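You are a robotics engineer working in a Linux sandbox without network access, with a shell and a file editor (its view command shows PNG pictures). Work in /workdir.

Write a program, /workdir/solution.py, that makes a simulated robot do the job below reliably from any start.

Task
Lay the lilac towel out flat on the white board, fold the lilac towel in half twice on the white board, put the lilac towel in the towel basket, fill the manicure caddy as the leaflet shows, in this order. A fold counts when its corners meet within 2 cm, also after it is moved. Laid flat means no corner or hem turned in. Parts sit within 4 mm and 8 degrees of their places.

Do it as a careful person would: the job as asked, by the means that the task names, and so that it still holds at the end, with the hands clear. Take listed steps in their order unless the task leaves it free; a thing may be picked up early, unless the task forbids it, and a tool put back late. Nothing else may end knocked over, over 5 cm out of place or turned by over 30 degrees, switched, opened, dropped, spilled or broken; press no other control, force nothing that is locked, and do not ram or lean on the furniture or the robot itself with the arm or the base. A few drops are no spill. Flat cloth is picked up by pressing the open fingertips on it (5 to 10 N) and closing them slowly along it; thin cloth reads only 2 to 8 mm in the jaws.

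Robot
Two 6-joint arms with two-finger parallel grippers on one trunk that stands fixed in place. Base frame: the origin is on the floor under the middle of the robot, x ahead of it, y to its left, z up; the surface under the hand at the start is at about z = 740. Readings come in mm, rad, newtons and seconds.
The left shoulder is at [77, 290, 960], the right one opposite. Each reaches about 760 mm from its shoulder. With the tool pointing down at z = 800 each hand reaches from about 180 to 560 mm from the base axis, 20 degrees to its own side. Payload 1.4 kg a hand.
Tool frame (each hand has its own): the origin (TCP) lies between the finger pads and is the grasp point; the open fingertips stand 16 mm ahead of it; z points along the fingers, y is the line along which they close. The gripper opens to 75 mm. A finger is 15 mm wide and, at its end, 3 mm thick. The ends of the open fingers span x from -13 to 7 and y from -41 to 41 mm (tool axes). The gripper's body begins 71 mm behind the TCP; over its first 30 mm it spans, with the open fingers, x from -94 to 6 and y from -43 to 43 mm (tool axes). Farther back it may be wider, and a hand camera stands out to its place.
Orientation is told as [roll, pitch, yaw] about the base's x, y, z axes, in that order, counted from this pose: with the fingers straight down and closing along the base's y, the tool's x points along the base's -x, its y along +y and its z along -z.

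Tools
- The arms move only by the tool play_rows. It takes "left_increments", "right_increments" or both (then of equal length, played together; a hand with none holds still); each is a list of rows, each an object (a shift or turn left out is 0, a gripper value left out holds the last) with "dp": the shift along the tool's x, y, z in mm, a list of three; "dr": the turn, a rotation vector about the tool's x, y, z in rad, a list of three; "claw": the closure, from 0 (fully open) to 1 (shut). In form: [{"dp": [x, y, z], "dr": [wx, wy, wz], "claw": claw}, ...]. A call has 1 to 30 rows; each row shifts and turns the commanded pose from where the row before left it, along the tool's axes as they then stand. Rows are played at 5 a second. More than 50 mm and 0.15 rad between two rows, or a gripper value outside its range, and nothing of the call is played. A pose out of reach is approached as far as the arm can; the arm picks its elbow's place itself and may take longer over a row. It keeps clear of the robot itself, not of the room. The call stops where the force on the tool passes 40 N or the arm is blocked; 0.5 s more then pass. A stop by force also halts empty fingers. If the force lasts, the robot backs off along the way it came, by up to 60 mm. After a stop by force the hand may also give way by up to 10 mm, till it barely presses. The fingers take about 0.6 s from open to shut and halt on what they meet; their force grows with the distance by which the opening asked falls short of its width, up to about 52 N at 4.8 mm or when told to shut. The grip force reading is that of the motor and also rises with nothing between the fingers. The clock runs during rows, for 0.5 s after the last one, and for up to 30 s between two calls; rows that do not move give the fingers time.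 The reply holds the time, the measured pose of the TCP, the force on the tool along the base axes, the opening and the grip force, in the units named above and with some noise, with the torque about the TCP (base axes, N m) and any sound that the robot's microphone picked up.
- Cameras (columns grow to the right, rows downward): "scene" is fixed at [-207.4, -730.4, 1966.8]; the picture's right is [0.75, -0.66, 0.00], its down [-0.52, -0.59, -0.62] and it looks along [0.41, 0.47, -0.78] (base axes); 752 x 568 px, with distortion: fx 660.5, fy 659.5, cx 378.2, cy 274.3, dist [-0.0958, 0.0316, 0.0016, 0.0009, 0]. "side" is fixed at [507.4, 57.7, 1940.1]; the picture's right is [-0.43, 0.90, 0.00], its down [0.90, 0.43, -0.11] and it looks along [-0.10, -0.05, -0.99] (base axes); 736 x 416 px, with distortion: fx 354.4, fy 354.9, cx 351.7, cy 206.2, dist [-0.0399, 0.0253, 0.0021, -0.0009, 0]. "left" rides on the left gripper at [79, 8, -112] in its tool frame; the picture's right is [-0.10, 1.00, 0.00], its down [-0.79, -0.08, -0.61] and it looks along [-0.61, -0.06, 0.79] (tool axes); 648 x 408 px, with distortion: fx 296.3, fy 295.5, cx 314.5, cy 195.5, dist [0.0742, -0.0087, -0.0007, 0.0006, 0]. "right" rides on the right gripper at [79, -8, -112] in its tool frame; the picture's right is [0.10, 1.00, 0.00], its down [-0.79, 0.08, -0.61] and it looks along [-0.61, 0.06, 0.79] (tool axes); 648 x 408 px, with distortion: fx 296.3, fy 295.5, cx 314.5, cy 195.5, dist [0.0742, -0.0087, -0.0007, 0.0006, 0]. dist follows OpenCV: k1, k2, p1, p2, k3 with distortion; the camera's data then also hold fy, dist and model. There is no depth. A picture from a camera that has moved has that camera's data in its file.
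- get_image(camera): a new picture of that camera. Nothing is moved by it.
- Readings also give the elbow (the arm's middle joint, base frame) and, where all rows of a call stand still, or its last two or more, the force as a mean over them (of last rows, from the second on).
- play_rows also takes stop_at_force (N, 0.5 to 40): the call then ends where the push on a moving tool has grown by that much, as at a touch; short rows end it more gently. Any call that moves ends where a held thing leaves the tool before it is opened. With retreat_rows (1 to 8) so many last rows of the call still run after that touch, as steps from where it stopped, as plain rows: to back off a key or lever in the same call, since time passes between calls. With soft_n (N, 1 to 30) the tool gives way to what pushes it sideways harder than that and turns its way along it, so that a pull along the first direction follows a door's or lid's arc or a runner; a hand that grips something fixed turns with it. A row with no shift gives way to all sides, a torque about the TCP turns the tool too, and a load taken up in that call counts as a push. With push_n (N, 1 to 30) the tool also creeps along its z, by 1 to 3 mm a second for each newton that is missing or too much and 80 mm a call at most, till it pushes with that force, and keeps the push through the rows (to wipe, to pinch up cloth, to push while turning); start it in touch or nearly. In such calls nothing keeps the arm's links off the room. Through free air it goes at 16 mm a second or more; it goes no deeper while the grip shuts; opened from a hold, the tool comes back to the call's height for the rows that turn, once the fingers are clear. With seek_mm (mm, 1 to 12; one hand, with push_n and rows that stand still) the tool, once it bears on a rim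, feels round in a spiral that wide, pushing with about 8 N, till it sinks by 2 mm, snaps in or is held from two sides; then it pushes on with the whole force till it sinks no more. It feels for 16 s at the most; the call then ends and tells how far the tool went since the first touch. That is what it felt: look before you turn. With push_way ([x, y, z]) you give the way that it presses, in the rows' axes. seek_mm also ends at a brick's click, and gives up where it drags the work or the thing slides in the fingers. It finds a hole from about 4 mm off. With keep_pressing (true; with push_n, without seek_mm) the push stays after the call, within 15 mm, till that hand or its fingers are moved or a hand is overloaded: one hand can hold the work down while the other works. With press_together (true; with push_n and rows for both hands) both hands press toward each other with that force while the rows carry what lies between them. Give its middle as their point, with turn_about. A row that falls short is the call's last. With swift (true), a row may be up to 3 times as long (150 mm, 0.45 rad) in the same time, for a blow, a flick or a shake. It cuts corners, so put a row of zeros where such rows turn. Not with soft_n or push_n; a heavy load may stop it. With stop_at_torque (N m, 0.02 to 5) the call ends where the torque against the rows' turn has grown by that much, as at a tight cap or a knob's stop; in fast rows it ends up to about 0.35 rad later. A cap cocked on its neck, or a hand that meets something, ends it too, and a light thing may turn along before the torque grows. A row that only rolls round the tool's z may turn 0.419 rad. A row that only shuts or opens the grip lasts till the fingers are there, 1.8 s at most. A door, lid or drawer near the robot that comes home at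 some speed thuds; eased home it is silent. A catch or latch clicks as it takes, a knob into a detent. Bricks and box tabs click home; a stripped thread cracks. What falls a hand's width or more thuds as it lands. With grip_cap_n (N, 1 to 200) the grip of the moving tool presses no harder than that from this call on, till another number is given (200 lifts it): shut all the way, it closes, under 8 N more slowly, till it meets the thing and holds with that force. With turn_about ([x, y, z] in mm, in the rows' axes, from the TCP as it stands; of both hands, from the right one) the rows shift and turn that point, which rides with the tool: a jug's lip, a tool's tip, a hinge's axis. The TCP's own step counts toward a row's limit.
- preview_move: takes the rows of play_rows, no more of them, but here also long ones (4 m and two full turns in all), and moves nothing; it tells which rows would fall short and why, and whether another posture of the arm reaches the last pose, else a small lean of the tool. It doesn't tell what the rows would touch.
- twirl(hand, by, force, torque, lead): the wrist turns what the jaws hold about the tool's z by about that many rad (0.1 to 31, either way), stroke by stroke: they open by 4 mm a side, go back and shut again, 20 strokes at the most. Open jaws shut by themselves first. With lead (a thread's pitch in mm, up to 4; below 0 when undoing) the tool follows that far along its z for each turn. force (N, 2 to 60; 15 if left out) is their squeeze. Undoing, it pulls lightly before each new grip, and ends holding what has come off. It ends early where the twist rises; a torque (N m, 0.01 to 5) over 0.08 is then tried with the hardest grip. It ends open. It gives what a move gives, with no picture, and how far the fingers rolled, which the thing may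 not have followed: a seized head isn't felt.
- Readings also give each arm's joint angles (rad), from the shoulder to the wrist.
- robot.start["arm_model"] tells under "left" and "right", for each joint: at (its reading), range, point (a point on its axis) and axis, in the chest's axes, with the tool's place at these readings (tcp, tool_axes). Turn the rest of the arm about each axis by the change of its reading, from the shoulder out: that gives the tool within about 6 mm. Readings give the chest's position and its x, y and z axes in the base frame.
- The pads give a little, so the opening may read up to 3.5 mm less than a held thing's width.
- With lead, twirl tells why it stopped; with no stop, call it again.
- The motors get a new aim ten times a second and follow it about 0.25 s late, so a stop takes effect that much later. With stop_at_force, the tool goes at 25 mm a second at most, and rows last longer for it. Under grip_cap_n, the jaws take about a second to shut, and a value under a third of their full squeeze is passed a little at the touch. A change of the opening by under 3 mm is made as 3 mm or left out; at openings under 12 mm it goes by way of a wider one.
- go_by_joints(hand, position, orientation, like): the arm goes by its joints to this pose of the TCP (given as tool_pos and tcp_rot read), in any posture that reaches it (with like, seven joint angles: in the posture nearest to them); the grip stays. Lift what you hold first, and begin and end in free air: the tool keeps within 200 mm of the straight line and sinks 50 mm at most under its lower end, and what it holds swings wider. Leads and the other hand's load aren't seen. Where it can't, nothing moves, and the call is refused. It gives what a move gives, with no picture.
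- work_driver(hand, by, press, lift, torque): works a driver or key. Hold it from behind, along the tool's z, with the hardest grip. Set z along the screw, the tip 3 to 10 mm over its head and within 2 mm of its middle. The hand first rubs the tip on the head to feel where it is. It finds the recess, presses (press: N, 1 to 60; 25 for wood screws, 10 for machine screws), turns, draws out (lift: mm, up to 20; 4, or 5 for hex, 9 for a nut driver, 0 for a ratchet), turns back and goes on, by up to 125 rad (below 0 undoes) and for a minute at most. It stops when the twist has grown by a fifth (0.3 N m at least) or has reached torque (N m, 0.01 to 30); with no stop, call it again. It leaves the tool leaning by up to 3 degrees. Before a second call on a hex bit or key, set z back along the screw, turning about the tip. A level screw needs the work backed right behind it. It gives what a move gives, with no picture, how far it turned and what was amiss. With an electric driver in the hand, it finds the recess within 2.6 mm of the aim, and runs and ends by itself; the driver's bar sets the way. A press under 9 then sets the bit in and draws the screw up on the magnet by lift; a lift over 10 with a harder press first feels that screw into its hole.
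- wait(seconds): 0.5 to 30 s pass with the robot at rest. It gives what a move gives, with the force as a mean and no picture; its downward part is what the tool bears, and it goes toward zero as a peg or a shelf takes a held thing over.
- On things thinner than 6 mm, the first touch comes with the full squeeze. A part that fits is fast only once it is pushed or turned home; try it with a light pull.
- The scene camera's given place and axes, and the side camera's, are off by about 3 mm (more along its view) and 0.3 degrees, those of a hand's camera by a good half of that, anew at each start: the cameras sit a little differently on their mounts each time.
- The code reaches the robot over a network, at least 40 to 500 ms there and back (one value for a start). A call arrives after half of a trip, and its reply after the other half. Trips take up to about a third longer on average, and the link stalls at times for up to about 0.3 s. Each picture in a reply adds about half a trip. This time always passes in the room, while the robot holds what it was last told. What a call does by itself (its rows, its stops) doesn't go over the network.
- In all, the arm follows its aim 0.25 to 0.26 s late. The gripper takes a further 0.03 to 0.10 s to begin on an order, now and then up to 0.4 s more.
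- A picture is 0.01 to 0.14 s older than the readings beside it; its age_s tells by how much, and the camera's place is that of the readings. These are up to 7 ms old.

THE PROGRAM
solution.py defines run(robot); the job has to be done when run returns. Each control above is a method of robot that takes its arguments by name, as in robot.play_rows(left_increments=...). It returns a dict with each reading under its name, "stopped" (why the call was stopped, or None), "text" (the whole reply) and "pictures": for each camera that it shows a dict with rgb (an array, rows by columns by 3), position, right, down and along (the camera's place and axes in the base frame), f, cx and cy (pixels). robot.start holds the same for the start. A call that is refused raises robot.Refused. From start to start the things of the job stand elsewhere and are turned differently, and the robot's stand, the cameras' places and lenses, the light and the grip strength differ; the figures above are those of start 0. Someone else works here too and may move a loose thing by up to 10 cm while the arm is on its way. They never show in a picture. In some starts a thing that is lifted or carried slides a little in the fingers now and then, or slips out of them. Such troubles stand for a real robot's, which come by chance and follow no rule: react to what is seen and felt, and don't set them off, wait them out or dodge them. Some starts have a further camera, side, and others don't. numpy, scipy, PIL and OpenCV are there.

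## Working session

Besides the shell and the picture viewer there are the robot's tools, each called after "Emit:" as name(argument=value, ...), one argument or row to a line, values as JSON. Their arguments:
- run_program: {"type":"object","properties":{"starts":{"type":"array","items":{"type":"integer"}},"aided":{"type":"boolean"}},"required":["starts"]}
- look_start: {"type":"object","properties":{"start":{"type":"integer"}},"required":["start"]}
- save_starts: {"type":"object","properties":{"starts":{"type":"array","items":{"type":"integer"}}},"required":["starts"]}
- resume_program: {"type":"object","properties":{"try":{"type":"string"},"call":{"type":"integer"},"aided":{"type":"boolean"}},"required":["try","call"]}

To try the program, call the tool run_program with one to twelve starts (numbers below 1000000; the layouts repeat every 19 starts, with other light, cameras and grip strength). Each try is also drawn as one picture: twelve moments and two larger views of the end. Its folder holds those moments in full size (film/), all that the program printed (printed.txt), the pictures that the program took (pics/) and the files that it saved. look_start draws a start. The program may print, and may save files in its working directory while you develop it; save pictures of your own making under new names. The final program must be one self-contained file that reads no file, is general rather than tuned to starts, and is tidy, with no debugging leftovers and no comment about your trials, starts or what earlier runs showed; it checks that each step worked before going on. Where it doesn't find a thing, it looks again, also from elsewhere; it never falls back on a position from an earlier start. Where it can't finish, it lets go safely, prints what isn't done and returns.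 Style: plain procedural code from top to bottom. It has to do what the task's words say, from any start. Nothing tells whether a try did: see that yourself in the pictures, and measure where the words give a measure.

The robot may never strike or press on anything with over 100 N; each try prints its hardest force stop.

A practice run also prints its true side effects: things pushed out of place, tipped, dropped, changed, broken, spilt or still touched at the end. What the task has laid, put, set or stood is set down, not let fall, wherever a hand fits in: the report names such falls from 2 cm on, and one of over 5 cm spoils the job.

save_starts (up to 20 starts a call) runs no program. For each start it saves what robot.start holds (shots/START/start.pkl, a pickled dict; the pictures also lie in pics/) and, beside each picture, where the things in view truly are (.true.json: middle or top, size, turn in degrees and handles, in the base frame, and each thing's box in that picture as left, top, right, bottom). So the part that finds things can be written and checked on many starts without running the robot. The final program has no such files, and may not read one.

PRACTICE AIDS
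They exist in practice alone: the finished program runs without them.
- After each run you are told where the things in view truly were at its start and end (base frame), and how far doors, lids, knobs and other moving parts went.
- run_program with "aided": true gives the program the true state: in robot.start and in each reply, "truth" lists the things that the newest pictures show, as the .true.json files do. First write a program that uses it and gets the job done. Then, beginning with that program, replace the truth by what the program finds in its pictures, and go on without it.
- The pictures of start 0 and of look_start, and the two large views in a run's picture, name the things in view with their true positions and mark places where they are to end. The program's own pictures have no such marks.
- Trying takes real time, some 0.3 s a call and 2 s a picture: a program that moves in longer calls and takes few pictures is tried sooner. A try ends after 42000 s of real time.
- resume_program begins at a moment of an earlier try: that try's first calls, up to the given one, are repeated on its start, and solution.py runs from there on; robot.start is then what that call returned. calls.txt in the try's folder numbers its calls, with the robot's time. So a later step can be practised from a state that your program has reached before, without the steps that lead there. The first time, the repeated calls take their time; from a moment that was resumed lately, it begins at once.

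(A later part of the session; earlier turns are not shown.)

```bash
cd /workdir; cat src/10_head* src/40_move*
```

```text
"""Flatten, fold and put away the lilac towel, then fill the manicure caddy.

Lengths are in mm, angles in rad, places in the base frame. The hand cameras do the seeing. The white
board and the caddy have known shapes, so every picture of them also corrects the arms' readings.
"""
from types import SimpleNamespace

import cv2
import numpy as np
from scipy import ndimage
from scipy.spatial.transform import Rotation

HANDS = ("left", "right")
SIDE = {"left": 1.0, "right": -1.0}
OTHER = {"left": "right", "right": "left"}
UP = np.array([0.0, 0.0, 1.0])

TABLE_Z = 740.0
BOARD_Z = 745.0
BOARD_SIZE = np.array([360.0, 440.0])
BASKET_SIZE = np.array([280.0, 240.0])
BASKET_RIM = 784.0
SHELF_TOP = 876.0
SHELF_SIZE = np.array([304.0, 900.0])


class GiveUp(Exception):
    """A step cannot be finished."""


# ---------------------------------------------------------------- room for the hands

BODY_BALLS = np.array([[85, 0, -119, 31], [45, 0, -110, 22], [-44, 0, -166, 45], [-44, 0, -120, 40]]
                      + [[x, y, -88, 24] for x in (-16, -72) for y in (-32, 0, 32)], float)
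FINGER_BALLS = np.array([[-3, 1, 6, 9], [-8, 2, -10, 14], [-14, 3, -28, 20], [-8, 12, -56, 17], [-34, 12, -56, 17]], float)
SHELF_MARGINS = np.repeat([0.0, 18.0, 11.0], [2, 8, 10])


def balls(place, axes, width, fingers=True):
    """Centres and radii of balls that fill the hand at these poses."""
    parts = [BODY_BALLS] + [(FINGER_BALLS + [0, width / 2, 0, 0]) * [1, side, 1, 1] for side in (-1, 1) if fingers]
    parts = np.concatenate(parts)
    return place[..., None, :] + parts[:, :3] @ np.swapaxes(axes, -1, -2), parts[:, 3]


def block(pose, size, top, rim=0.0):
    """An upright prism to keep clear of: a rectangle with a rounded rim about it."""
    return SimpleNamespace(pose=np.asarray(pose, float), size=np.asarray(size, float), top=top, rim=rim)


def gap_to(thing, centres, radii):
    beside = norm(np.maximum(np.abs(local_to(thing.pose, centres)) - thing.size / 2, 0)) - thing.rim
    above = centres[..., 2] - thing.top
    return (np.hypot(np.maximum(beside, 0), np.maximum(above, 0)) + np.minimum(np.maximum(beside, above), 0) - radii).min(-1)


def round_the_board(st):
    """Blocks for what stands about the board: the robot's shelf, the bottles, the leaflet and the basket or, once seen, its walls."""
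    board, (far, side) = pose_of(st, "board"), BOARD_SIZE / 2
    parts = [(board, (0, side + 320), (900, 600), 838), (board, (far + 230, side + 50), (400, 640), 1010)]
    if st.basket is None:
        parts.append((board, (0, -side - 310), (900, 600), BASKET_RIM + 4))
    else:
        parts += [(st.basket, way * (BASKET_SIZE / 2 - 8), np.where(way, 20, BASKET_SIZE), BASKET_RIM + 4) for way in np.r_[np.eye(2), -np.eye(2)]]
    return [block([0, 0, 0], SHELF_SIZE, SHELF_TOP + 15, 18)] + [block([*placed(pose, [*place, 0])[:2], pose[2]], size, top)
                                                                 for pose, place, size, top in parts]


def in_the_way(st, hand):
    """The blocks about the board, and one for the other hand while that holds the towel."""
    centres = balls(*pose_now(st, OTHER[hand]), 40.0)[0]
    middle = (centres.min(0) + centres.max(0)) / 2
    other = block([*middle[:2], 0], np.ptp(centres, axis=0)[:2], centres[:, 2].max() + 60, 45)
    return [other] * (OTHER[hand] in st.grips) + round_the_board(st)


def clearance(place, axes, width, things):
    """The smallest gap between the hand and these things, the table and the robot's own stand."""
    centres, radii = balls(place, axes, width)
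    stand = [block([0, 0, 0], SHELF_SIZE, SHELF_TOP), block([0, 0, 0], (0, 0), 2000, 70)]
    stand += [block([*arm_base(hand)[:2], 0], (0, 0), 1040, 70) for hand in HANDS]
    body, body_radii = balls(place, axes, width, fingers=False)
    gaps = [gap_to(thing, centres, radii) for thing in things + stand] + [(body[..., 2] - body_radii).min(-1) - BOARD_Z]
    gaps.append(gap_to(stand[0], centres, radii + SHELF_MARGINS))
    return np.min(gaps, 0)


def arms_apart(st, poses):
    """The room to spare between the two arms when the hands have these poses."""
    (a, a_radii), (b, b_radii) = [balls(*poses[hand], 40.0) for hand in HANDS]
    joints = [chain(hand, joints_to_read(st, hand, *poses[hand]))[2] for hand in HANDS]
    left, right = [np.linspace(points[1:4], points[2:5], 9).reshape(-1, 3) for points in joints]
    return min((norm(a[:, None] - b) - a_radii[:, None] - b_radii).min() - 15, norm(left[:, None] - right).min() - 150)


def reachable(st, hand, place, axes):
    return joint_room(joints_to_read(st, hand, place, axes))


# ---------------------------------------------------------------- moving the arms

def joints_now(st, hand):
    return joints_for(hand, *read_pose(st.reply, hand))


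def pose_now(st, hand):
    return true_pose(st, hand, joints_now(st, hand))


def claw_for(width):
    return float(np.clip(1 - width / 75.0, 0, 1))


def play(st, aims, widths=None, **options):
    """Play aims in joint space, one a row. widths: for a hand, the openings that it takes along the way."""
    for first in range(0, len(next(iter(aims.values()))), 30):
        rows = {}
        for hand, path in aims.items():
            place, axes = chain(hand, st.aim[hand])[:2]
            rows[hand + "_increments"] = []
            for index in range(first, min(first + 30, len(path))):
                st.aim[hand] = path[index]
                new_place, new_axes = chain(hand, path[index])[:2]
                row = {"dp": (axes.T @ (new_place - place)).tolist(), "dr": vec_of(axes.T @ new_axes).tolist()}
                if hand in (widths or {}):
                    row["claw"] = claw_for(np.broadcast_to(widths[hand], len(path))[index])
                rows[hand + "_increments"].append(row)
                place, axes = new_place, new_axes
        st.reply = st.robot.play_rows(**rows, **options)
        if st.reply["stopped"] or "out of reach" in st.reply["text"]:
            for hand in aims:
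                st.aim[hand], st.adrift[hand] = joints_now(st, hand), True
            return False
    return True


def follow(st, paths, speed=45.0, widths=None, **options):
    """Move along paths in joint space, of equal length; each joint's aim leads it by its drag."""
    aims, effort = {}, 0.0
    for hand, path in paths.items():
        moves = np.diff(np.concatenate([[joints_now(st, hand)], path]), axis=0)
        led = np.clip(path + JOINT_DRAG * np.tanh(moves * len(path) / 0.01), JOINT_LOW - 0.02, JOINT_HIGH + 0.02)
        aims[hand] = np.concatenate([[st.aim[hand]], led])
        places, axes = zip(*[chain(hand, q)[:2] for q in aims[hand]])
        turns = norm(vec_of(np.swapaxes(axes[:-1], 1, 2) @ np.array(axes[1:])))
        effort = np.maximum(effort, np.maximum(norm(np.diff(places, axis=0)) / speed, turns / 0.13))
    done = np.r_[0, np.cumsum(effort + 1e-6)]
    count = int(np.ceil(done[-1] + min(2.5, done[-1]) + 0.5))
    pace = np.minimum(np.minimum((np.arange(count) + 1) / 2, (count - np.arange(count) - 0.5) / 3.5), 1)
    marks = np.cumsum(pace) * done[-1] / pace.sum()
    return play(st, {hand: np.stack([np.interp(marks, done, joint) for joint in path.T], -1)
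                     for hand, path in aims.items()}, widths, **options)


def through(st, hand, poses):
    """A path in joint space on straight lines through true poses, from where the hand is."""
    poses, shares = [pose_now(st, hand)] + list(poses), np.linspace(0, 1, 13)[1:]
    path = []
    for (start, start_axes), (end, end_axes) in zip(poses, poses[1:]):
        first, last = joints_to_read(st, hand, start, start_axes), joints_to_read(st, hand, end, end_axes)
        swing = vec_of(start_axes.T @ end_axes)
        for share in shares:
            axes = start_axes @ rot_of(share * swing) if norm(swing) < 0.5 else true_pose(st, hand, first + share * (last - first))[1]
            path.append(joints_to_read(st, hand, start + share * (end - start), axes))
    return np.clip(path, JOINT_LOW, JOINT_HIGH)


def go(st, poses, speed=30.0, widths=None, **options):
    """Take hands on straight lines through their lists of poses."""
    return follow(st, {hand: through(st, hand, way) for hand, way in poses.items()}, speed, widths, **options)


def swing_to(st, goals, things, widths=None, speed=45.0):
    """Take hands to poses by their joints, by a higher way where the direct one passes too near these things."""
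    paths = {}
    for hand, (place, axes) in goals.items():
        start, end = joints_now(st, hand), np.clip(joints_to_read(st, hand, place, axes), JOINT_LOW, JOINT_HIGH)
        best = (-np.inf, None)
        for rise in (0.0, 0.15, 0.3, 0.5, 0.7):
            shares = np.linspace(0, 1, 25)[1:, None]
            arch = np.minimum(1.6 * np.sin(np.pi * shares), 1) * rise * np.array([0, -1, 0.25, 0.4, 0, 0])
            path = np.clip(start + shares * (end - start) + arch, JOINT_LOW, JOINT_HIGH)
            places, turned = map(np.array, zip(*[true_pose(st, hand, q) for q in path]))
            gaps = np.minimum(clearance(places, turned, 75.0, things), places[:, 2] - 790)
            spare = min((gaps - np.minimum(25, np.linspace(gaps[0], gaps[-1], len(gaps)) - 3)).min(), 0)
            best = max(best, (spare, path), key=lambda item: item[0])
        paths[hand] = best[1]
    arrived = follow(st, paths, speed, widths)
    for hand in goals:
        if arrived and st.adrift[hand]:
            anchor(st, hand)
    return arrived


def anchor(st, hand):
    """After a stop the commanded pose is only roughly known: set it anew."""
    place, axes = chain(hand, st.aim[hand])[:2]
    angles = Rotation.from_matrix(axes @ tool_axes(0.0, 0.0).T).as_euler("xyz")
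    try:
        st.reply = st.robot.go_by_joints(hand=hand, position=place.tolist(), orientation=angles.tolist(),
                                         like=st.reply[hand + "_joint angles"])
        st.adrift[hand] = bool(st.reply["stopped"])
    except st.robot.Refused:
        pass


def settle(st, goals, within=2.0, tries=3):
    """Close in on true poses, joint by joint, against the joints' drag."""
    for _ in range(tries):
        aims = {}
        for hand, (place, axes) in goals.items():
            now, now_axes = pose_now(st, hand)
            if norm(now - place) > within or norm(vec_of(now_axes.T @ axes)) > 0.01 * within:
                q, wanted = joints_now(st, hand), joints_to_read(st, hand, place, axes)
                way = np.sign(wanted - q) * (np.abs(wanted - q) > 0.0008 * within)
                lead = np.clip(way * (st.aim[hand] - q), 0.6 * JOINT_DRAG, 1.6 * JOINT_DRAG)
                aims[hand] = np.clip(q + 0.8 * (wanted - q) + way * lead, JOINT_LOW - 0.03, JOINT_HIGH + 0.03)
        if not aims:
            return True
        shift_aims(st, aims)
    return all(norm(pose_now(st, hand)[0] - place) <= within for hand, (place, _) in goals.items())


def shift_aims(st, aims, widths=None, rows=3):
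    """Bring the aims straight to these joint angles."""
    rows = max(rows, *[int(np.abs(aim - st.aim[hand]).sum() / 0.09) + 1 for hand, aim in aims.items()])
    return play(st, {hand: np.linspace(st.aim[hand], aim, rows + 1)[1:] for hand, aim in aims.items()}, widths)


def tip_pose(tip, axes):
    return tip - axes @ FINGERTIP, axes


def tip_now(st, hand):
    place, axes = pose_now(st, hand)
    return place + axes @ FINGERTIP


def least_costly(st, hand, tip, axes, cost, things, width, room=0.05):
    """Of these axes, the least costly with which the fingertips get to tip: (cost, pose), or (inf, None)."""
    place = tip - axes @ FINGERTIP
    q = joints_to_read(st, hand, place, axes)
    cost = np.where(joint_room(q) > room, cost + np.maximum(0.85 - q[:, 2], 0), np.inf)
    fit = np.isfinite(cost)
    cost[fit] += np.where(clearance(place[fit], axes[fit], width, things) > 5, 0, np.inf)
    best = cost.argmin()
    return cost[best], (place[best], axes[best]) if np.isfinite(cost[best]) else None


def leaning(st, hand, tip, axes, things, width=5.0):
    """The pose nearest to these axes that has the fingertips at tip, or as near to it as the arm reaches."""
    spin, lean = [grid.ravel() for grid in np.meshgrid(np.arange(-12, 13) * 0.15, np.arange(-10, 29) * 0.05)]
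    facing = turn(2, azimuth(hand, tip))
    choices = facing @ turn(1, -lean) @ facing.T @ turn(2, spin) @ axes
    easy = arm_base(hand) + 400 * turn(2, azimuth(hand, pose_of(st, "board")))[:, 0]
    for share in np.linspace(0, 1, 21):
        pose = least_costly(st, hand, tip + share * (easy - tip) * [1, 1, 0], choices, np.abs(lean) + 1.5 * np.abs(spin), things, width)[1]
        if pose is not None:
            return pose
    raise GiveUp("the arm does not get there")


def pressing(hand, q, force):
    """The aim at which an arm that is held at q pushes with this force at its fingertips."""
    place, axes, points, ways = chain(hand, q)
    torques = np.cross(ways, place + axes @ FINGERTIP - points) @ force / 1000
    return q + torques / JOINT_STIFFNESS + 0.6 * JOINT_DRAG * np.tanh(torques / JOINT_STIFFNESS / JOINT_DRAG)


def set_jaws(st, widths, rows=1):
    """Open or shut the fingers, evenly over so many rows."""
    steps = {hand: np.linspace(st.reply[hand + "_grip_width"], width, rows + 1)[1:] for hand, width in widths.items()}
    tremble = np.array([0, 0, 0, 0, 0, 1e-3]) * ((rows - 1 - np.arange(rows)) % 2)[:, None]
    play(st, {hand: st.aim[hand] + tremble for hand in widths}, steps)


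def park(st, hands):
    """Hands high and to the side, out of each other's way and of the cameras'."""
    spots = {hand: (np.array([290.0, 330.0 * SIDE[hand], 990.0]), tool_axes(0.0, 0.25)) for hand in hands}
    spots = {hand: spot for hand, spot in spots.items() if norm(pose_now(st, hand)[0] - spot[0]) > 40}
    if spots:
        swing_to(st, spots, round_the_board(st))


def viewpoint(st, hand, points, things, distance=420.0, unlike=(), width=0.0):
    """A pose from which this hand's camera sees the points well: steeply, from about that distance."""
    random = np.random.default_rng(0)
    count, middle, own = 30000, points.mean(0), st.camera[hand]
    margin = cv2.erode(finger_mask(st, hand, width), np.ones((25, 25), np.uint8), borderValue=0)
    sight = unit(np.c_[random.normal(0, 0.6, (count, 2)), np.ones(count)])
    tried = np.c_[middle + sight * distance * random.uniform(0.7, 1.5, (count, 1)), random.uniform(-0.3, 0.9, count),
                  random.normal(0, 0.35, count), random.uniform(-1.8, 1.8, count)]
    for spread in (1.0, 1.0, 0.5, 0.0):
        camera = tried[:, :3]
        axes = tool_axes(azimuth(hand, camera), tried[:, 3]) @ turn(0, tried[:, 4]) @ turn(2, tried[:, 5])
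        place = camera - axes @ own.place
        q = joints_to_read(st, hand, place, axes)
        fit = (joint_room(q) > 0.08) & (q[:, 2] > 0.8) & (place[:, 2] > 850)
        fit[fit] = clearance(place[fit], axes[fit], width, things) > 30
        if not fit.any():
            raise GiveUp("no pose to look from")
        place, axes, camera, q, tried = place[fit], axes[fit], camera[fit], q[fit], tried[fit]
        local, away = (points - place[:, None]) @ axes, camera[:, None] - points
        seen = sample(margin, project(own, local)) * ((local - own.place) @ own.axes[:, 2] > 50)
        seen *= past_shelf(camera[:, None], points)
        score = (4 * seen.mean(1) - np.arccos(unit(away)[..., 2]).mean(1)
                 - np.abs(np.log(norm(away).mean(1) / distance)) - 0.1 * norm(q - joints_now(st, hand)))
        for other in unlike:
            score -= 2.0 * np.exp(-(norm(unit(camera - middle) - unit(other - middle)) / 0.3) ** 2)
        best = tried[np.argsort(-score)[:40]]
        tried = np.repeat(best, 50, 0)
        tried = np.r_[best, tried + spread * random.normal(size=tried.shape) * [30, 30, 30, 0.1, 0.1, 0.2]]
    return place[score.argmax()], axes[score.argmax()]


def board_points(st):
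    return placed(pose_of(st, "board"), level_grid((-200, -240), (201, 241), 80, BOARD_Z).reshape(-1, 3))


def look_over(st, hand, points, views=(), distance=420.0):
    """Take the hand to where it sees these points, from a side that these views have not taken, and look."""
    things = in_the_way(st, hand)
    swing_to(st, {hand: viewpoint(st, hand, points, things, distance, [view.place for view in views])}, things, {hand: 0.0})
    return look_at_board(st, hand)


def locate_board(st, views):
    """Find the board in these views, else in new ones of the table ahead."""
    for hand, ahead in (("left", 400.0), ("right", 400.0), ("left", 540.0), ("right", 540.0), (None, None)):
        if find_board(st, views):
            fitted = [register(st, seat_camera(st, view), "board", board_edges, (28, 12, 5, 3), 40)
                      for view in views if view.name in HANDS]
            if any(fitted) or hand is None:
                return
        else:
            set_pose(st, "board", (ahead or 0.0, 0.0, 0.0), 100.0)
        if hand:
            park(st, HANDS)
            things = round_the_board(st)
            views = views + [look(st, "scene")]
            swing_to(st, {hand: viewpoint(st, hand, board_points(st), things)}, things, {hand: 0.0})
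            views.append(look(st, hand))
    raise GiveUp("the white board is not to be seen")
```

```bash
cd /workdir; cat src/50_outline* src/60_pinch*
```

```text
# ---------------------------------------------------------------- seeing the towel

TOWEL_LONG, TOWEL_SHORT = 366.0, 274.0
CLOTH_Z = 748.0
CELL = 2.0


def towel_map(st, view, z=CLOTH_Z):
    """The towel as this view shows it on a level about the board: its mask, what is in sight, and its shading."""
    middle = pose_of(st, "board")[:2]
    grid = level_grid(middle - (320, 600), middle + (320, 380), CELL, z)
    pixels = project(view, grid)
    colours = sample(view.soft, pixels)
    seen = in_sight(view, pixels) & (unit(view.place - grid)[..., 2] > 0.35)
    score = cv2.GaussianBlur(lilac(colours), (0, 0), 0.7)
    cool = seen & (warmth(colours) < 0.45)
    near = cool & (np.abs(grid[..., 0] - middle[0]) < 220) & (grid[..., 1] < middle[1] + 230)
    mask = np.zeros(seen.shape, bool)
    if (score[near] > 0.2).sum() > 200:
        cloth = np.median(score[near & (score > 0.16)])
        labels, count = ndimage.label(ndimage.binary_opening(cool & (score > cloth - 0.17)))
        sizes = ndimage.sum(near, labels, np.arange(1, count + 1))
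        mask = ndimage.binary_fill_holes(np.isin(labels, 1 + np.flatnonzero(sizes > 0.2 * sizes.max(initial=0))))
    return SimpleNamespace(grid=grid[..., :2], mask=mask, seen=seen, shade=np.log(colours.sum(-1) + 1), view=view,
                           area=mask.sum() * CELL ** 2)


def read_map(towel, layer, points):
    return sample(layer, ((np.asarray(points)[..., :2] - towel.grid[0, 0]) / CELL)[..., ::-1])


def outline(towel):
    """Points 2 mm apart round the towel, counterclockwise, and which of them are true edge, not the end of sight."""
    fine = cv2.resize(cv2.GaussianBlur(towel.mask.astype(np.float32), (0, 0), 0.6), None, fx=2, fy=2) > 0.4
    contours = cv2.findContours(fine.astype(np.uint8), cv2.RETR_EXTERNAL, cv2.CHAIN_APPROX_NONE)[0]
    if not contours:
        return np.zeros((0, 2)), np.zeros(0, bool)
    points = towel.grid[0, 0] + (max(contours, key=len)[:, 0, ::-1] - 0.5) * CELL / 2
    points = ndimage.gaussian_filter1d(points, 1.5, axis=0, mode="wrap")
    if cv2.contourArea(points.astype(np.float32), True) < 0:
        points = points[::-1]
    run = np.r_[0, np.cumsum(norm(np.diff(points, axis=0)))]
    points = np.stack([np.interp(np.arange(0, run[-1], 2.0), run, column) for column in points.T], -1)
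    return points, read_map(towel, ndimage.binary_erosion(towel.seen, iterations=2), points) > 0.9


def fit_line(points):
    middle = points.mean(0)
    way = np.linalg.svd(points - middle, full_matrices=False)[2][0]
    return middle, way * np.sign(way @ (points[-1] - points[0]))


def cross(a, b):
    return a[..., 0] * b[..., 1] - a[..., 1] * b[..., 0]


def towel_corners(towel):
    """The outline's corners: place, the ways and straight lengths of the two sides, and how like a hem's corner each is."""
    points, real = outline(towel)
    if len(points) < 80:
        return []
    ahead, behind = np.roll(points, -13, 0) - points, np.roll(points, 13, 0) - points
    angle = (bearing(behind) - bearing(ahead)) % (2 * np.pi)
    corners = []
    for index in np.flatnonzero((angle == ndimage.minimum_filter1d(angle, 19, mode="wrap")) & (angle < 2.35) & real):
        lines, lengths = [], []
        for sense in (1, -1):
            chosen = (index + sense * np.arange(4, min(200, len(points) // 2))) % len(points)
            side, count = points[chosen], 12
            while count < len(side) and real[chosen[count]]:
                middle, way = fit_line(side[:count + 1])
                if np.abs(cross(side[:count + 1] - middle, way)).max() > 2.2 + 0.022 * count:
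                    break
                count += 3
            lines.append((fit_line(side[:min(count, 28)]), fit_line(side[:count])[1]))
            lengths.append(2.0 * count + 6 if real[chosen[:9]].all() else 0.0)
        ((a, a_way), a_far), ((b, b_way), b_far) = lines
        place = a + a_way * cross(b - a, b_way) / (cross(a_way, b_way) + 1e-9)
        blunt = norm(points - place).min()
        if blunt > 14:
            place = points[index]
        opening = (bearing(b_way) - bearing(a_way)) % (2 * np.pi)
        inside = place + np.arange(7, 46, 2.0)[:, None, None] * a_way + np.arange(7, 46, 2.0)[None, :, None] * b_way
        rough = np.percentile(norm(np.stack(np.gradient(read_map(towel, towel.shade, inside), 2.0), -1)), 95)
        flaws = ((opening - np.pi / 2) / 0.2) ** 2 + (max(blunt - 3, 0) / 4) ** 2 + (max(rough - 0.004, 0) / 0.008) ** 2
        flaws += sum((max(75 - length, 0) / 35) ** 2 for length in lengths)
        corners.append(SimpleNamespace(place=place, sides=np.array([a_far, b_far]), lengths=np.array(lengths), opening=opening,
                                       inward=unit(a_way + b_way), like=1 / (1 + flaws)))
    return corners


def corner_near(towel, place, within):
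    """The place of the outline's corner that is nearest to this one, or None."""
    places = [corner.place for corner in towel_corners(towel) if corner.opening > 1.0 and norm(corner.place - place) < within]
    return min(places, key=lambda found: norm(found - place), default=None)


def see_towel(st, tries=3):
    """A map of the whole towel, from further places if the first picture does not show all of it."""
    views, best, points, misses = [], (0.0, None), board_points(st), 0
    for hand in ("right", "left", "right", "left") if tries else ():
        park(st, [OTHER[hand]])
        loosen(st, "board", 1.0)
        view = look_over(st, hand, points, views)
        views.append(view)
        misses = (misses + 1) * (not st.board_seen)
        if misses == 2:
            locate_board(st, views)
            return see_towel(st, tries - 1)
        if misses and best[1] is None:
            continue
        towel = towel_map(st, view)
        if towel.area < 12000:
            points = board_points(st) - [0, 300 * (hand == "left"), 0]
            continue
        edge, real = outline(towel)
        best = max(best, (real.mean(), towel), key=lambda item: item[0])
        if best[0] > 0.98:
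            break
        points = at_height(edge.mean(0) + (edge[::8] - edge.mean(0)) * 1.3, CLOTH_Z)
    if best[1] is None:
        raise GiveUp("the towel is not to be seen")
    return best[1]


def as_rectangle(st, view, size, z, board, room=BOARD_SIZE + 16):
    """The towel's corners by (far, hand), if it lies squarely within this room as a smooth rectangle of this size."""
    towel, st.flaws = towel_map(st, view, z), {}
    edge = outline(towel)[0]
    if len(edge) < 80:
        return None
    local = local_to(board, edge)
    tips = [(local @ way).argmax() for way in rectangle((2, 2))]
    sides = [edge[np.arange(a, b + len(edge) * (b < a)) % len(edge)] for a, b in zip(tips, np.roll(tips, -1))]
    if min(map(len, sides)) < 40:
        return None
    places = []
    for before, after in zip(sides[-1:] + sides[:-1], sides):
        (a, a_way), (b, b_way) = fit_line(before[-40:-6]), fit_line(after[6:40])
        places.append(a + a_way * cross(b - a, b_way) / (cross(a_way, b_way) + 1e-9))
    places = np.array(places)
    spans = local_to(board, places) - local_to(board, np.roll(places, -1, 0))
    flaws = {"area": abs(towel.area / np.prod(size) - 1) * size[0] / 13,
             "size": np.abs(norm(spans) - np.tile(size, 2)).max() / 21,
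             "skew": abs(norm(places[0] - places[2]) - norm(places[1] - places[3])) / 42,
             "blunt": norm(places - edge[tips]).max() / 16,
             "bent": max(np.abs(cross(side - a, unit(b - a))).max() for side, a, b in zip(sides, places, np.roll(places, -1, 0))) / 18,
             "turned": np.abs(spans[1::2, 0]).max() / size[1] / 0.2,
             "off": (2 * np.abs(local) / room).max()}
    st.flaws = flaws
    return dict(zip(((1, "left"), (0, "left"), (0, "right"), (1, "right")), places)) if max(flaws.values()) < 1 else None


# ---------------------------------------------------------------- holding the towel

HEM_INSET, HEM_DEPTH, CORNER_DEPTH = 20.0, 39.0, 45.0


def square_to(way, toward):
    """The unit vector at right angles to way that points more to the side of toward."""
    across = unit([-way[1], way[0]])
    return across if across @ toward >= 0 else -across


def plan_pinch(st, hand, edge, inward, depth, corner=None, thick=2.6, margin=7.0, facing=(0, 0), rock=1.0):
    """How to pinch the towel at its edge, or None: the outer finger beyond the edge, the inner one depth within it.

    The hand leans so that both fingers bear; while they shut, the lean grows up to rock times, to keep the outer one down.
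    """
    width = depth + margin
    side, pitch = [grid.ravel() for grid in np.meshgrid([-1, 1], np.arange(-4, 18) * 0.05)]
    yaw = bearing(inward) + side * np.pi / 2
    cost, pose = least_costly(st, hand, at_height(edge + inward * (depth - margin) / 2, BOARD_Z), tool_axes(yaw, pitch),
                              np.abs(pitch - 0.15) + 0.3 * (heading(yaw) @ facing < 0), in_the_way(st, hand), width, 0.07)
    if pose is None:
        return None
    return SimpleNamespace(edge=edge, inward=inward, depth=depth, margin=margin, width=width, thick=thick, corner=corner, cost=cost,
                           rock=rock, axes=rot_of(np.cross(at_height(inward, 0), UP) * thick / width) @ pose[1])


def pinch_pose(grip, up, shut=0.0):
    """The pose at the pinch's beginning (shut 0) or end (1); the inner finger stays while the outer one sweeps in."""
    along, rock = (grip.depth - grip.margin) / 2 + shut * (grip.width / 2 - 3), 1 / max(1 - shut, 1 / grip.rock)
    axes = rot_of(np.cross(at_height(grip.inward, 0), UP) * (rock - 1) * grip.thick / grip.width) @ grip.axes
    return tip_pose(at_height(grip.edge + along * grip.inward, BOARD_Z + grip.thick * (1 - rock * (1 - shut) / 2) + up), axes)


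def aim_pinch(st, hand, grip):
    """Correct a pinch by a picture from above it; False if the towel is not there any more."""
    towel = towel_map(st, look_at_board(st, hand), BOARD_Z + max(grip.thick, 3.0))
    if grip.corner is not None and read_map(towel, ndimage.binary_erosion(towel.seen, iterations=12), grip.corner) > 0.9:
        corner = corner_near(towel, grip.corner, 25)
        if corner is None:
            return False
        grip.edge, grip.corner = grip.edge + corner - grip.corner, corner
    along = np.arange(-22.0, 50.0)
    strip = grip.edge + along[:, None, None] * grip.inward + np.arange(-7, 8, 2)[:, None] * square_to(grip.inward, grip.inward)
    if read_map(towel, towel.seen, strip[:50]).min() < 0.9:
        return True
    cloth = read_map(towel, towel.mask, strip).max(1) > 0.5
    if not cloth.any():
        return False
    if not cloth[0]:
        grip.edge = grip.edge + along[cloth.argmax()] * grip.inward
    return True


def holds(st, hand):
    return 0.8 < st.reply[hand + "_grip_width"] < 26


def side_by_side(st, spots, things):
    """Poses for these (fingertips, axes) by hand; two hands lean outward as far as keeps them clear of each other."""
    if len(spots) == 1:
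        return {hand: leaning(st, hand, *spot, things) for hand, spot in spots.items()}
    hinge = unit(np.cross(UP, spots["left"][0] - spots["right"][0]))
    for lean in np.arange(0, 0.7, 0.15):
        poses = {hand: leaning(st, hand, tip, rot_of(SIDE[hand] * lean * hinge) @ axes, things) for hand, (tip, axes) in spots.items()}
        if arms_apart(st, poses) > 15:
            break
    return poses


def carry(st, ways, speed):
    """Take the hands through their lists of (fingertips, axes); False if the towel has left one of them."""
    poses = [side_by_side(st, dict(zip(ways, spots)), round_the_board(st)) for spots in zip(*ways.values())]
    arrived = go(st, {hand: [pose[hand] for pose in poses] for hand in ways}, speed)
    st.grips = {hand: grip for hand, grip in st.grips.items() if holds(st, hand)}
    return arrived and all(hand in st.grips for hand in ways)


def pinch(st, grips, force=7.0, high=14.0):
    """Pinch the towel and raise it a little; False unless each of these hands has got it."""
    things = in_the_way(st, next(iter(grips)))
    park(st, [hand for hand in HANDS if hand not in grips and hand not in st.grips])
    above = side_by_side(st, {hand: (at_height(grip.edge + grip.inward * grip.depth / 2, BOARD_Z + high + 60), grip.axes)
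                              for hand, grip in grips.items()}, things)
    if not swing_to(st, above, things, {hand: grip.width for hand, grip in grips.items()}):
        return False
    for hand, grip in grips.items():
        if not aim_pinch(st, hand, grip) and norm(grip.edge - st.missed) > 15:
            st.missed = grip.edge
            return False
    if not go(st, {hand: [pinch_pose(grip, high)] for hand, grip in grips.items()}, 18):
        return False
    settle(st, {hand: pinch_pose(grip, high) for hand, grip in grips.items()}, 2.5, 1)
    pushes = {hand: [pressing(hand, joints_to_read(st, hand, *pinch_pose(grip, 1, shut)), at_height(1.5 * shut ** 0.3 * grip.inward, -force))
                     for shut in np.linspace(0, 1, 9)] for hand, grip in grips.items()}
    if not (go(st, {hand: [pinch_pose(grip, 3)] for hand, grip in grips.items()}, 8)
            and shift_aims(st, {hand: push[0] for hand, push in pushes.items()})):
        return False
    play(st, {hand: push[1:] for hand, push in pushes.items()}, {hand: np.linspace(grip.width, 0, 9)[1:] for hand, grip in grips.items()})
    for hand, grip in grips.items():
        grip.tip = tip_now(st, hand)
    st.grips.update(grips)
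    return carry(st, {hand: [(grip.tip + 30 * UP, grip.axes)] for hand, grip in grips.items()}, 12)


def let_go(st, hands, width=40.0, way=(0, 0), steps=((0, 30), (0, 80))):
    """Open the fingers and leave in steps of (along this way, up)."""
    set_jaws(st, {hand: width for hand in hands}, 3)
    st.grips = {hand: grip for hand, grip in st.grips.items() if hand not in hands}
    go(st, {hand: [leaning(st, hand, tip_now(st, hand) + at_height(along * np.asarray(way), up), pose_now(st, hand)[1], round_the_board(st), width)
                   for along, up in steps] for hand in hands}, 14)


def brush_out(st, way):
    """Let go of a hem and brush over it, so that it unrolls."""
    let_go(st, HANDS, 40.0, way, ((18, 3), (38, 7), (42, 70)))


def lay_back(st):
    """Lay the towel back to where it was pinched and let go of it."""
    if st.grips:
        carry(st, {hand: [((tip_now(st, hand) + grip.tip) / 2 + 30 * UP, grip.axes), (grip.tip + 10 * UP, grip.axes)]
                   for hand, grip in st.grips.items()}, 16)
    low = [hand for hand in HANDS if hand in st.grips or tip_now(st, hand)[2] < 800]
    if low:
        let_go(st, low)
```

```bash
cd /workdir; cat src/62_flatten*
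```

```text
# ---------------------------------------------------------------- laying the towel out flat
#
# Held by the two corners of one hem, the towel hangs open and can be laid down flat. Where no such two corners
# show, one hand draws the towel out over the board: its last end is a corner, and so is the one across from that.

DIAGONAL_SPAN = 365.0


def flat_place(st):
    """Where the middle of the flat towel belongs, in the board's axes: on the board, and clear of the robot's shelf."""
    return np.array([np.clip(395.0 - pose_of(st, "board")[0], -23.0, 33.0), 0.0])


def rated_corners(st, towel):
    """The outline's corners, each with the chance that it is one of the towel's own."""
    corners = towel_corners(towel)
    for corner in corners:
        corner.like = max(corner.like, 0.4 * (towel.area > 0.92 * TOWEL_LONG * TOWEL_SHORT and abs(corner.opening - np.pi / 2) < 0.3))
        hinted = [sure for place, sure in st.hints if norm(corner.place - place) < 40 and corner.opening < 2.0]
        corner.sure = max(corner.like, 0.12 * np.exp(-corner.opening), *hinted)
        corner.luck = np.exp(st.random.normal(0, 0.03 * st.rounds))
    return corners


def plan_corner(st, hand, corner, toward):
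    """The best pinch at a corner for a pull toward this way, or None.

    Of the cloth in the fingers, lead is to face the other hand, or crease if the towel is laid on its other face.
    """
    hem, other = corner.sides[np.argsort(-corner.sides @ toward)]
    by_hem = hem @ toward > corner.inward @ toward
    options = [(0.2, corner.place, corner.inward, CORNER_DEPTH)]
    if by_hem and corner.like > 0.3:
        options.append((0.0, corner.place + HEM_INSET * hem, square_to(hem, other), HEM_DEPTH))
    grips = []
    for cost, edge, inward, depth in options:
        lead, crease = (hem, square_to(inward, hem - other)) if by_hem else (inward, inward)
        grip = plan_pinch(st, hand, edge, inward, depth, corner.place if corner.like > 0.5 else None, facing=crease * by_hem)
        if grip is not None:
            grip.cost, grip.sure, grip.lead, grip.crease = grip.cost + cost, corner.sure, lead, crease
            grips.append(grip)
    return min(grips, key=lambda grip: grip.cost, default=None)


def cost_of_both(st, grips):
    """The cost of two pinches at once; without end if one is out of reach or the arms would meet."""
    if None in grips.values() or arms_apart(st, {hand: pinch_pose(grip, 20) for hand, grip in grips.items()}) < 15:
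        return np.inf
    return sum(grip.cost for grip in grips.values())


def hem_shows(towel, a, b):
    """From 0 to 1: how plainly an edge runs all the way between two corners, with nothing lying across it."""
    share, across = np.linspace(0.22, 0.92, 36)[:, None], square_to(b - a, (0, 1))
    slope = np.abs(np.tensordot(across, np.gradient(towel.shade - towel.mask, CELL), 1))
    first, last, bulge = [grid.ravel() for grid in np.meshgrid(*[np.arange(-reach, reach + 1, 3.0) for reach in (21, 9, 15)])]
    aside = (1 - share) * first + share * last + 4 * share * (1 - share) * bulge
    paths = read_map(towel, ndimage.maximum_filter(slope, 2), a + share[..., None] * (b - a) + aside[..., None] * across)
    grain = np.median(slope[towel.mask]) + 0.001
    return np.clip(np.percentile(paths, 12, axis=0).max() / grain - 1.3, 0, 1)


def pair_worth(towel, a, b):
    """What it is worth to hold these two corners: most those of a long hem, least those of a diagonal."""
    span = norm(a.place - b.place)
    if span < 190:
        return 0.0
    shows, chance = hem_shows(towel, a.place, b.place), a.sure * b.sure
    odds = 1 + 6 * shows * np.exp(-(min(abs(span - TOWEL_SHORT + 8), abs(span - TOWEL_LONG + 8)) / 25) ** 2)
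    worth = np.interp(span, (190, 240, 290, 320, 385, 400), (0.0, 0.65, 0.65, 1.0, 1.0, 0.0)) * (0.25 + 0.75 * shows)
    return chance * odds / (1 + chance * (odds - 1)) * max(worth, 0.25 * (span > 340)) * a.luck * b.luck


def best_pair(st, towel, corners):
    """Pinches for both hands at the likely ends of a hem, or None."""
    best = (0.17, None)
    for left in corners:
        for right in corners:
            way = right.place - left.place
            worth = pair_worth(towel, left, right) * (0.6 + 0.2 * (left.like + right.like)) * (way[1] < -0.25 * norm(way))
            if worth > best[0]:
                grips = {"left": plan_corner(st, "left", left, way), "right": plan_corner(st, "right", right, -way)}
                best = max(best, (worth * np.exp(-0.2 * cost_of_both(st, grips)), grips), key=lambda item: item[0])
    return best[1]


def best_turn(st, towel):
    """For an open towel that lies crosswise: pinches near the ends of a diagonal and the angle to turn it by; or None."""
    box = cv2.boxPoints(cv2.minAreaRect(outline(towel)[0].astype(np.float32))).astype(float)
    along = square_to(min(box[1] - box[0], box[2] - box[1], key=norm), (1, 0))
    if towel.area < 0.85 * TOWEL_LONG * TOWEL_SHORT or along[0] < 0.75:
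        return None
    best, left = (np.inf, None), square_to(along, (0, 1))
    for offset in (130, -130, 90, -90):
        grips = {hand: plan_pinch(st, hand, box.mean(0) + SIDE[hand] * (offset * along + TOWEL_SHORT / 2 * left),
                                  -SIDE[hand] * left, HEM_DEPTH) for hand in HANDS}
        angle = pose_of(st, "board")[2] + np.sign(offset) * np.pi / 2 - bearing(along)
        best = min(best, (cost_of_both(st, grips) + abs(angle) - abs(offset) / 30, (grips, angle)), key=lambda item: item[0])
    return best[1]


def way_to_place(st, towel):
    """The towel's middle, and the way from there to where it belongs."""
    middle = at_height(towel.grid[towel.mask].mean(0), BOARD_Z)
    return middle, placed(pose_of(st, "board"), [*flat_place(st), BOARD_Z]) - middle


def best_slide(st, towel):
    """For an open towel that lies out of place: a pinch at the side that is to lead it back; or None."""
    edge, (middle, shift) = outline(towel)[0], way_to_place(st, towel)
    if towel.area < 0.8 * TOWEL_LONG * TOWEL_SHORT or norm(shift) < 30:
        return None
    index = (unit(edge - middle[:2]) @ shift[:2]).argmax()
    inward = square_to(edge[(index + 8) % len(edge)] - edge[index - 8], -shift[:2])
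    grips = {hand: plan_pinch(st, hand, edge[index], inward, HEM_DEPTH) for hand in HANDS}
    hand = min((hand for hand in HANDS if grips[hand]), key=lambda hand: grips[hand].cost, default=None)
    return hand and {hand: grips[hand]}


def best_single(st, towel, corners, anywhere):
    """A pinch for one hand at the likeliest corner or, if asked for or where none is in reach, anywhere on the towel."""
    options = [(corner.sure * corner.luck, hand, plan_corner(st, hand, corner, corner.inward)) for corner in corners for hand in HANDS]
    inside = towel.grid[ndimage.binary_erosion(towel.mask, iterations=12)]
    for spot in st.random.permutation(inside)[:6]:
        for hand in HANDS:
            inward = heading(azimuth(hand, spot) + np.pi / 2)
            grip = plan_pinch(st, hand, spot - 20 * inward, inward, CORNER_DEPTH)
            if grip is not None:
                grip.sure = 0.0
            options.append((10.0 if anywhere else 0.005, hand, grip))
    options = [(worth * np.exp(-0.5 * grip.cost + 0.15 * SIDE[hand]), {hand: grip}) for worth, hand, grip in options if grip is not None]
    if not options:
        raise GiveUp("the towel is out of reach")
    return max(options, key=lambda item: item[0])[1]


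def turned(grip, way, to):
    """The pinch's axes, turned about the upright so that this way of the cloth in it points that way."""
    return turn(2, bearing(to) - bearing(way)) @ grip.axes


def draw_out(st, hand):
    """Let the towel hang from one hand, then trail it over the board to that hand's side, keeping hold."""
    grip, board = st.grips[hand], pose_of(st, "board")
    begin = np.array([np.clip(board[0] - 110, 280, 350), board[1] - 140 * SIDE[hand]])
    end = np.array([np.clip(board[0] + 130, 520, 610), board[1] + 190 * SIDE[hand]])
    axes, tip = turned(grip, grip.inward, begin - end), tip_now(st, hand)
    grip.lead = grip.crease = grip.inward
    park(st, [OTHER[hand]])
    over = at_height((tip[:2] + board[:2]) / 2, max(tip[2], 1000))
    if not carry(st, {hand: [(over, pose_now(st, hand)[1]), (at_height(begin, 1190), axes)]}, 35):
        return False
    way = [(at_height(begin + share * (end - begin), z), axes) for share, z in ((0.12, 1130), (0.5, 980), (0.85, 860), (1, 815))]
    return carry(st, {hand: way}, 25)


def second_corner(st, hand):
    """While the other hand holds the towel: a pinch for this one at another corner than it has just left, or None."""
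    left_at = tip_now(st, hand)[:2]
    other, tip, points = st.grips[OTHER[hand]], tip_now(st, OTHER[hand]), board_points(st)
    towel = towel_map(st, look_over(st, hand, points[norm(points[:, :2] - tip[:2]) > 170]))
    edge, raised = outline(towel)[0], tip[2] > BOARD_Z + 40
    if not len(edge):
        return None
    st.hints = [(edge[norm(edge - tip[:2]).argmax()], 0.45)] * int(raised)
    held = SimpleNamespace(place=tip[:2] + (45 if raised else 25) * unit(tip[:2] - edge.mean(0)), sure=0.9, luck=1.0)
    best = (0.05, None)
    for corner in rated_corners(st, towel):
        worth = pair_worth(towel, held, corner) * (other.sure > 0.3)
        if raised and corner.sure > 0.4 and norm(corner.place - tip[:2]) > 310:
            worth = max(worth, 0.09)
        grip = plan_corner(st, hand, corner, held.place - corner.place) if worth > best[0] else None
        if grip is not None and arms_apart(st, {hand: pinch_pose(grip, 20), OTHER[hand]: pose_now(st, OTHER[hand])}) > 15:
            best = max(best, (worth * np.exp(-0.3 * grip.cost), grip if raised or norm(corner.place - left_at) > 70 else None), key=lambda item: item[0])
    return best[1]


def spread_out(st):
    """Lift the towel by both hands, pull its hem straight and lay it down from the board's near end to its far end.

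    Gives the span between the hands, or zero if the towel was lost.
    """
    grips, board = dict(st.grips), pose_of(st, "board")
    tips = {hand: tip_now(st, hand) for hand in HANDS}
    way, middle = (tips["left"] - tips["right"])[:2], (tips["left"] + tips["right"])[:2] / 2
    axes = {hand: turned(grip, grip.lead if SIDE[hand] * cross(grip.lead, grip.inward) < 0 else grip.crease,
                         -SIDE[hand] * heading(board[2] + np.pi / 2)) for hand, grip in grips.items()}
    ahead, aside = flat_place(st)

    def ways(half, *spots):
        return {hand: [(placed(board, [x, aside + SIDE[hand] * half, z]), axes[hand]) for x, z in spots] for hand in HANDS}

    half, hang = np.clip(norm(way) / 2 - 15, 95, 145), np.clip(430.0 - board[0], -60, 60)
    swing, centre = wrap(board[2] + np.pi / 2 - bearing(way)), placed(board, [hang, aside, 0])[:2]
    lift = {hand: [(at_height(middle + share * (centre - middle) + SIDE[hand] * reach * heading(bearing(way) + share * swing), z),
                    axes[hand] if share > 0.6 else turn(2, share * swing) @ pose_now(st, hand)[1])
                   for share, reach, z in ((0, norm(way) / 2 - 10, 880), (0.35, half, 1000), (0.7, half, 1060), (1, half, 1080))] for hand in HANDS}
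    if not carry(st, lift, 30):
        return 0.0
    for half in np.arange(half + 15, 240, 12.5):
        if not carry(st, ways(half, (hang, 1080)), 10):
            return 0.0
        span = norm(tip_now(st, "left") - tip_now(st, "right"))
        if 2 * half - span > 14:
            break
    length, end = TOWEL_SHORT - 30, ahead + TOWEL_SHORT / 2 - 30
    if span < 285:
        length, end, aside = TOWEL_LONG - 30, min(end + 92, 668 - board[0], 195), np.clip(-board[1], -50, 30)
    spots = [(end - back, BOARD_Z + up) for back, up in ((length + 25, length + 60), (length + 12, length + 10),
                                                         (0.65 * length, 0.69 * length), (0.22 * length, 0.26 * length), (0, 10))]
    if not carry(st, ways(span / 2 + 2, spots[0]), 25) or not carry(st, ways(span / 2 + 2, *spots[1:]), 20):
        return 0.0
    sure, beyond = (0.85, (0, 28)) if span > DIAGONAL_SPAN else (0.55, (20, 20))
    st.hints = [(tip_now(st, hand)[:2] + turn(2, board[2])[:2, :2] @ (beyond[0], SIDE[hand] * beyond[1]), sure) for hand in HANDS]
    return span


def turn_round(st, towel, angle):
    """Slide the open towel round on the board, and to its place."""
    grips, (middle, shift) = dict(st.grips), way_to_place(st, towel)
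    carry(st, {hand: [(at_height(middle + share * shift + 1.01 * turn(2, share * angle) @ (grip.tip - middle), BOARD_Z + 14),
                       turn(2, share * angle) @ grip.axes) for share in np.linspace(0, 1, 9)] for hand, grip in grips.items()}, 16)
    st.hints = []


def work_toward_hem(st):
    """Go from the present hold to one at the two ends of a hem, and spread the towel by that."""
    lying = False
    for _ in range(4):
        if len(st.grips) == 1:
            hand = next(iter(st.grips))
            second = (lying or draw_out(st, hand)) and second_corner(st, OTHER[hand])
            if not second or not pinch(st, {OTHER[hand]: second}):
                return
        span = spread_out(st)
        lying = span > DIAGONAL_SPAN
        if lying:
            let_go(st, ["right" if st.grips["left"].sure > 0.3 else "left"])
            grip, = st.grips.values()
            grip.lead, grip.crease, grip.sure = grip.inward, grip.inward, 0.9
        elif span > 0:
            brush_out(st, heading(pose_of(st, "board")[2]))
        if len(st.grips) != 1:
            return


def open_up(st, towel):
    """One round of opening the towel; it ends with the hands empty. Rounds that gain nothing lead to a fresh start."""
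    st.rounds += 1
    st.stale, st.widest = (st.stale + 1) * (towel.area < st.widest + 3000), max(st.widest, towel.area)
    corners = rated_corners(st, towel)
    grips, angle = best_turn(st, towel) or (best_pair(st, towel, corners), None)
    if grips is None:
        grips, angle = best_slide(st, towel), 0.0
    if grips is None or st.stale > 3:
        grips, angle = best_single(st, towel, corners, st.rounds % 8 == 0), None
        st.widest = 0.0
    if not pinch(st, grips):
        lay_back(st)
    elif angle is not None:
        turn_round(st, towel, angle)
    else:
        work_toward_hem(st)
    set_down(st)


def set_down(st):
    """Lower the hands that hold the towel to the board, let go, and take all hands up."""
    low = {hand: [(at_height(tip_now(st, hand), BOARD_Z + 20), pose_now(st, hand)[1])] for hand in st.grips if tip_now(st, hand)[2] > BOARD_Z + 30}
    if low:
        carry(st, low, 20)
    hands = [hand for hand in HANDS if hand in st.grips or tip_now(st, hand)[2] < 800]
    if hands:
        let_go(st, hands)
```

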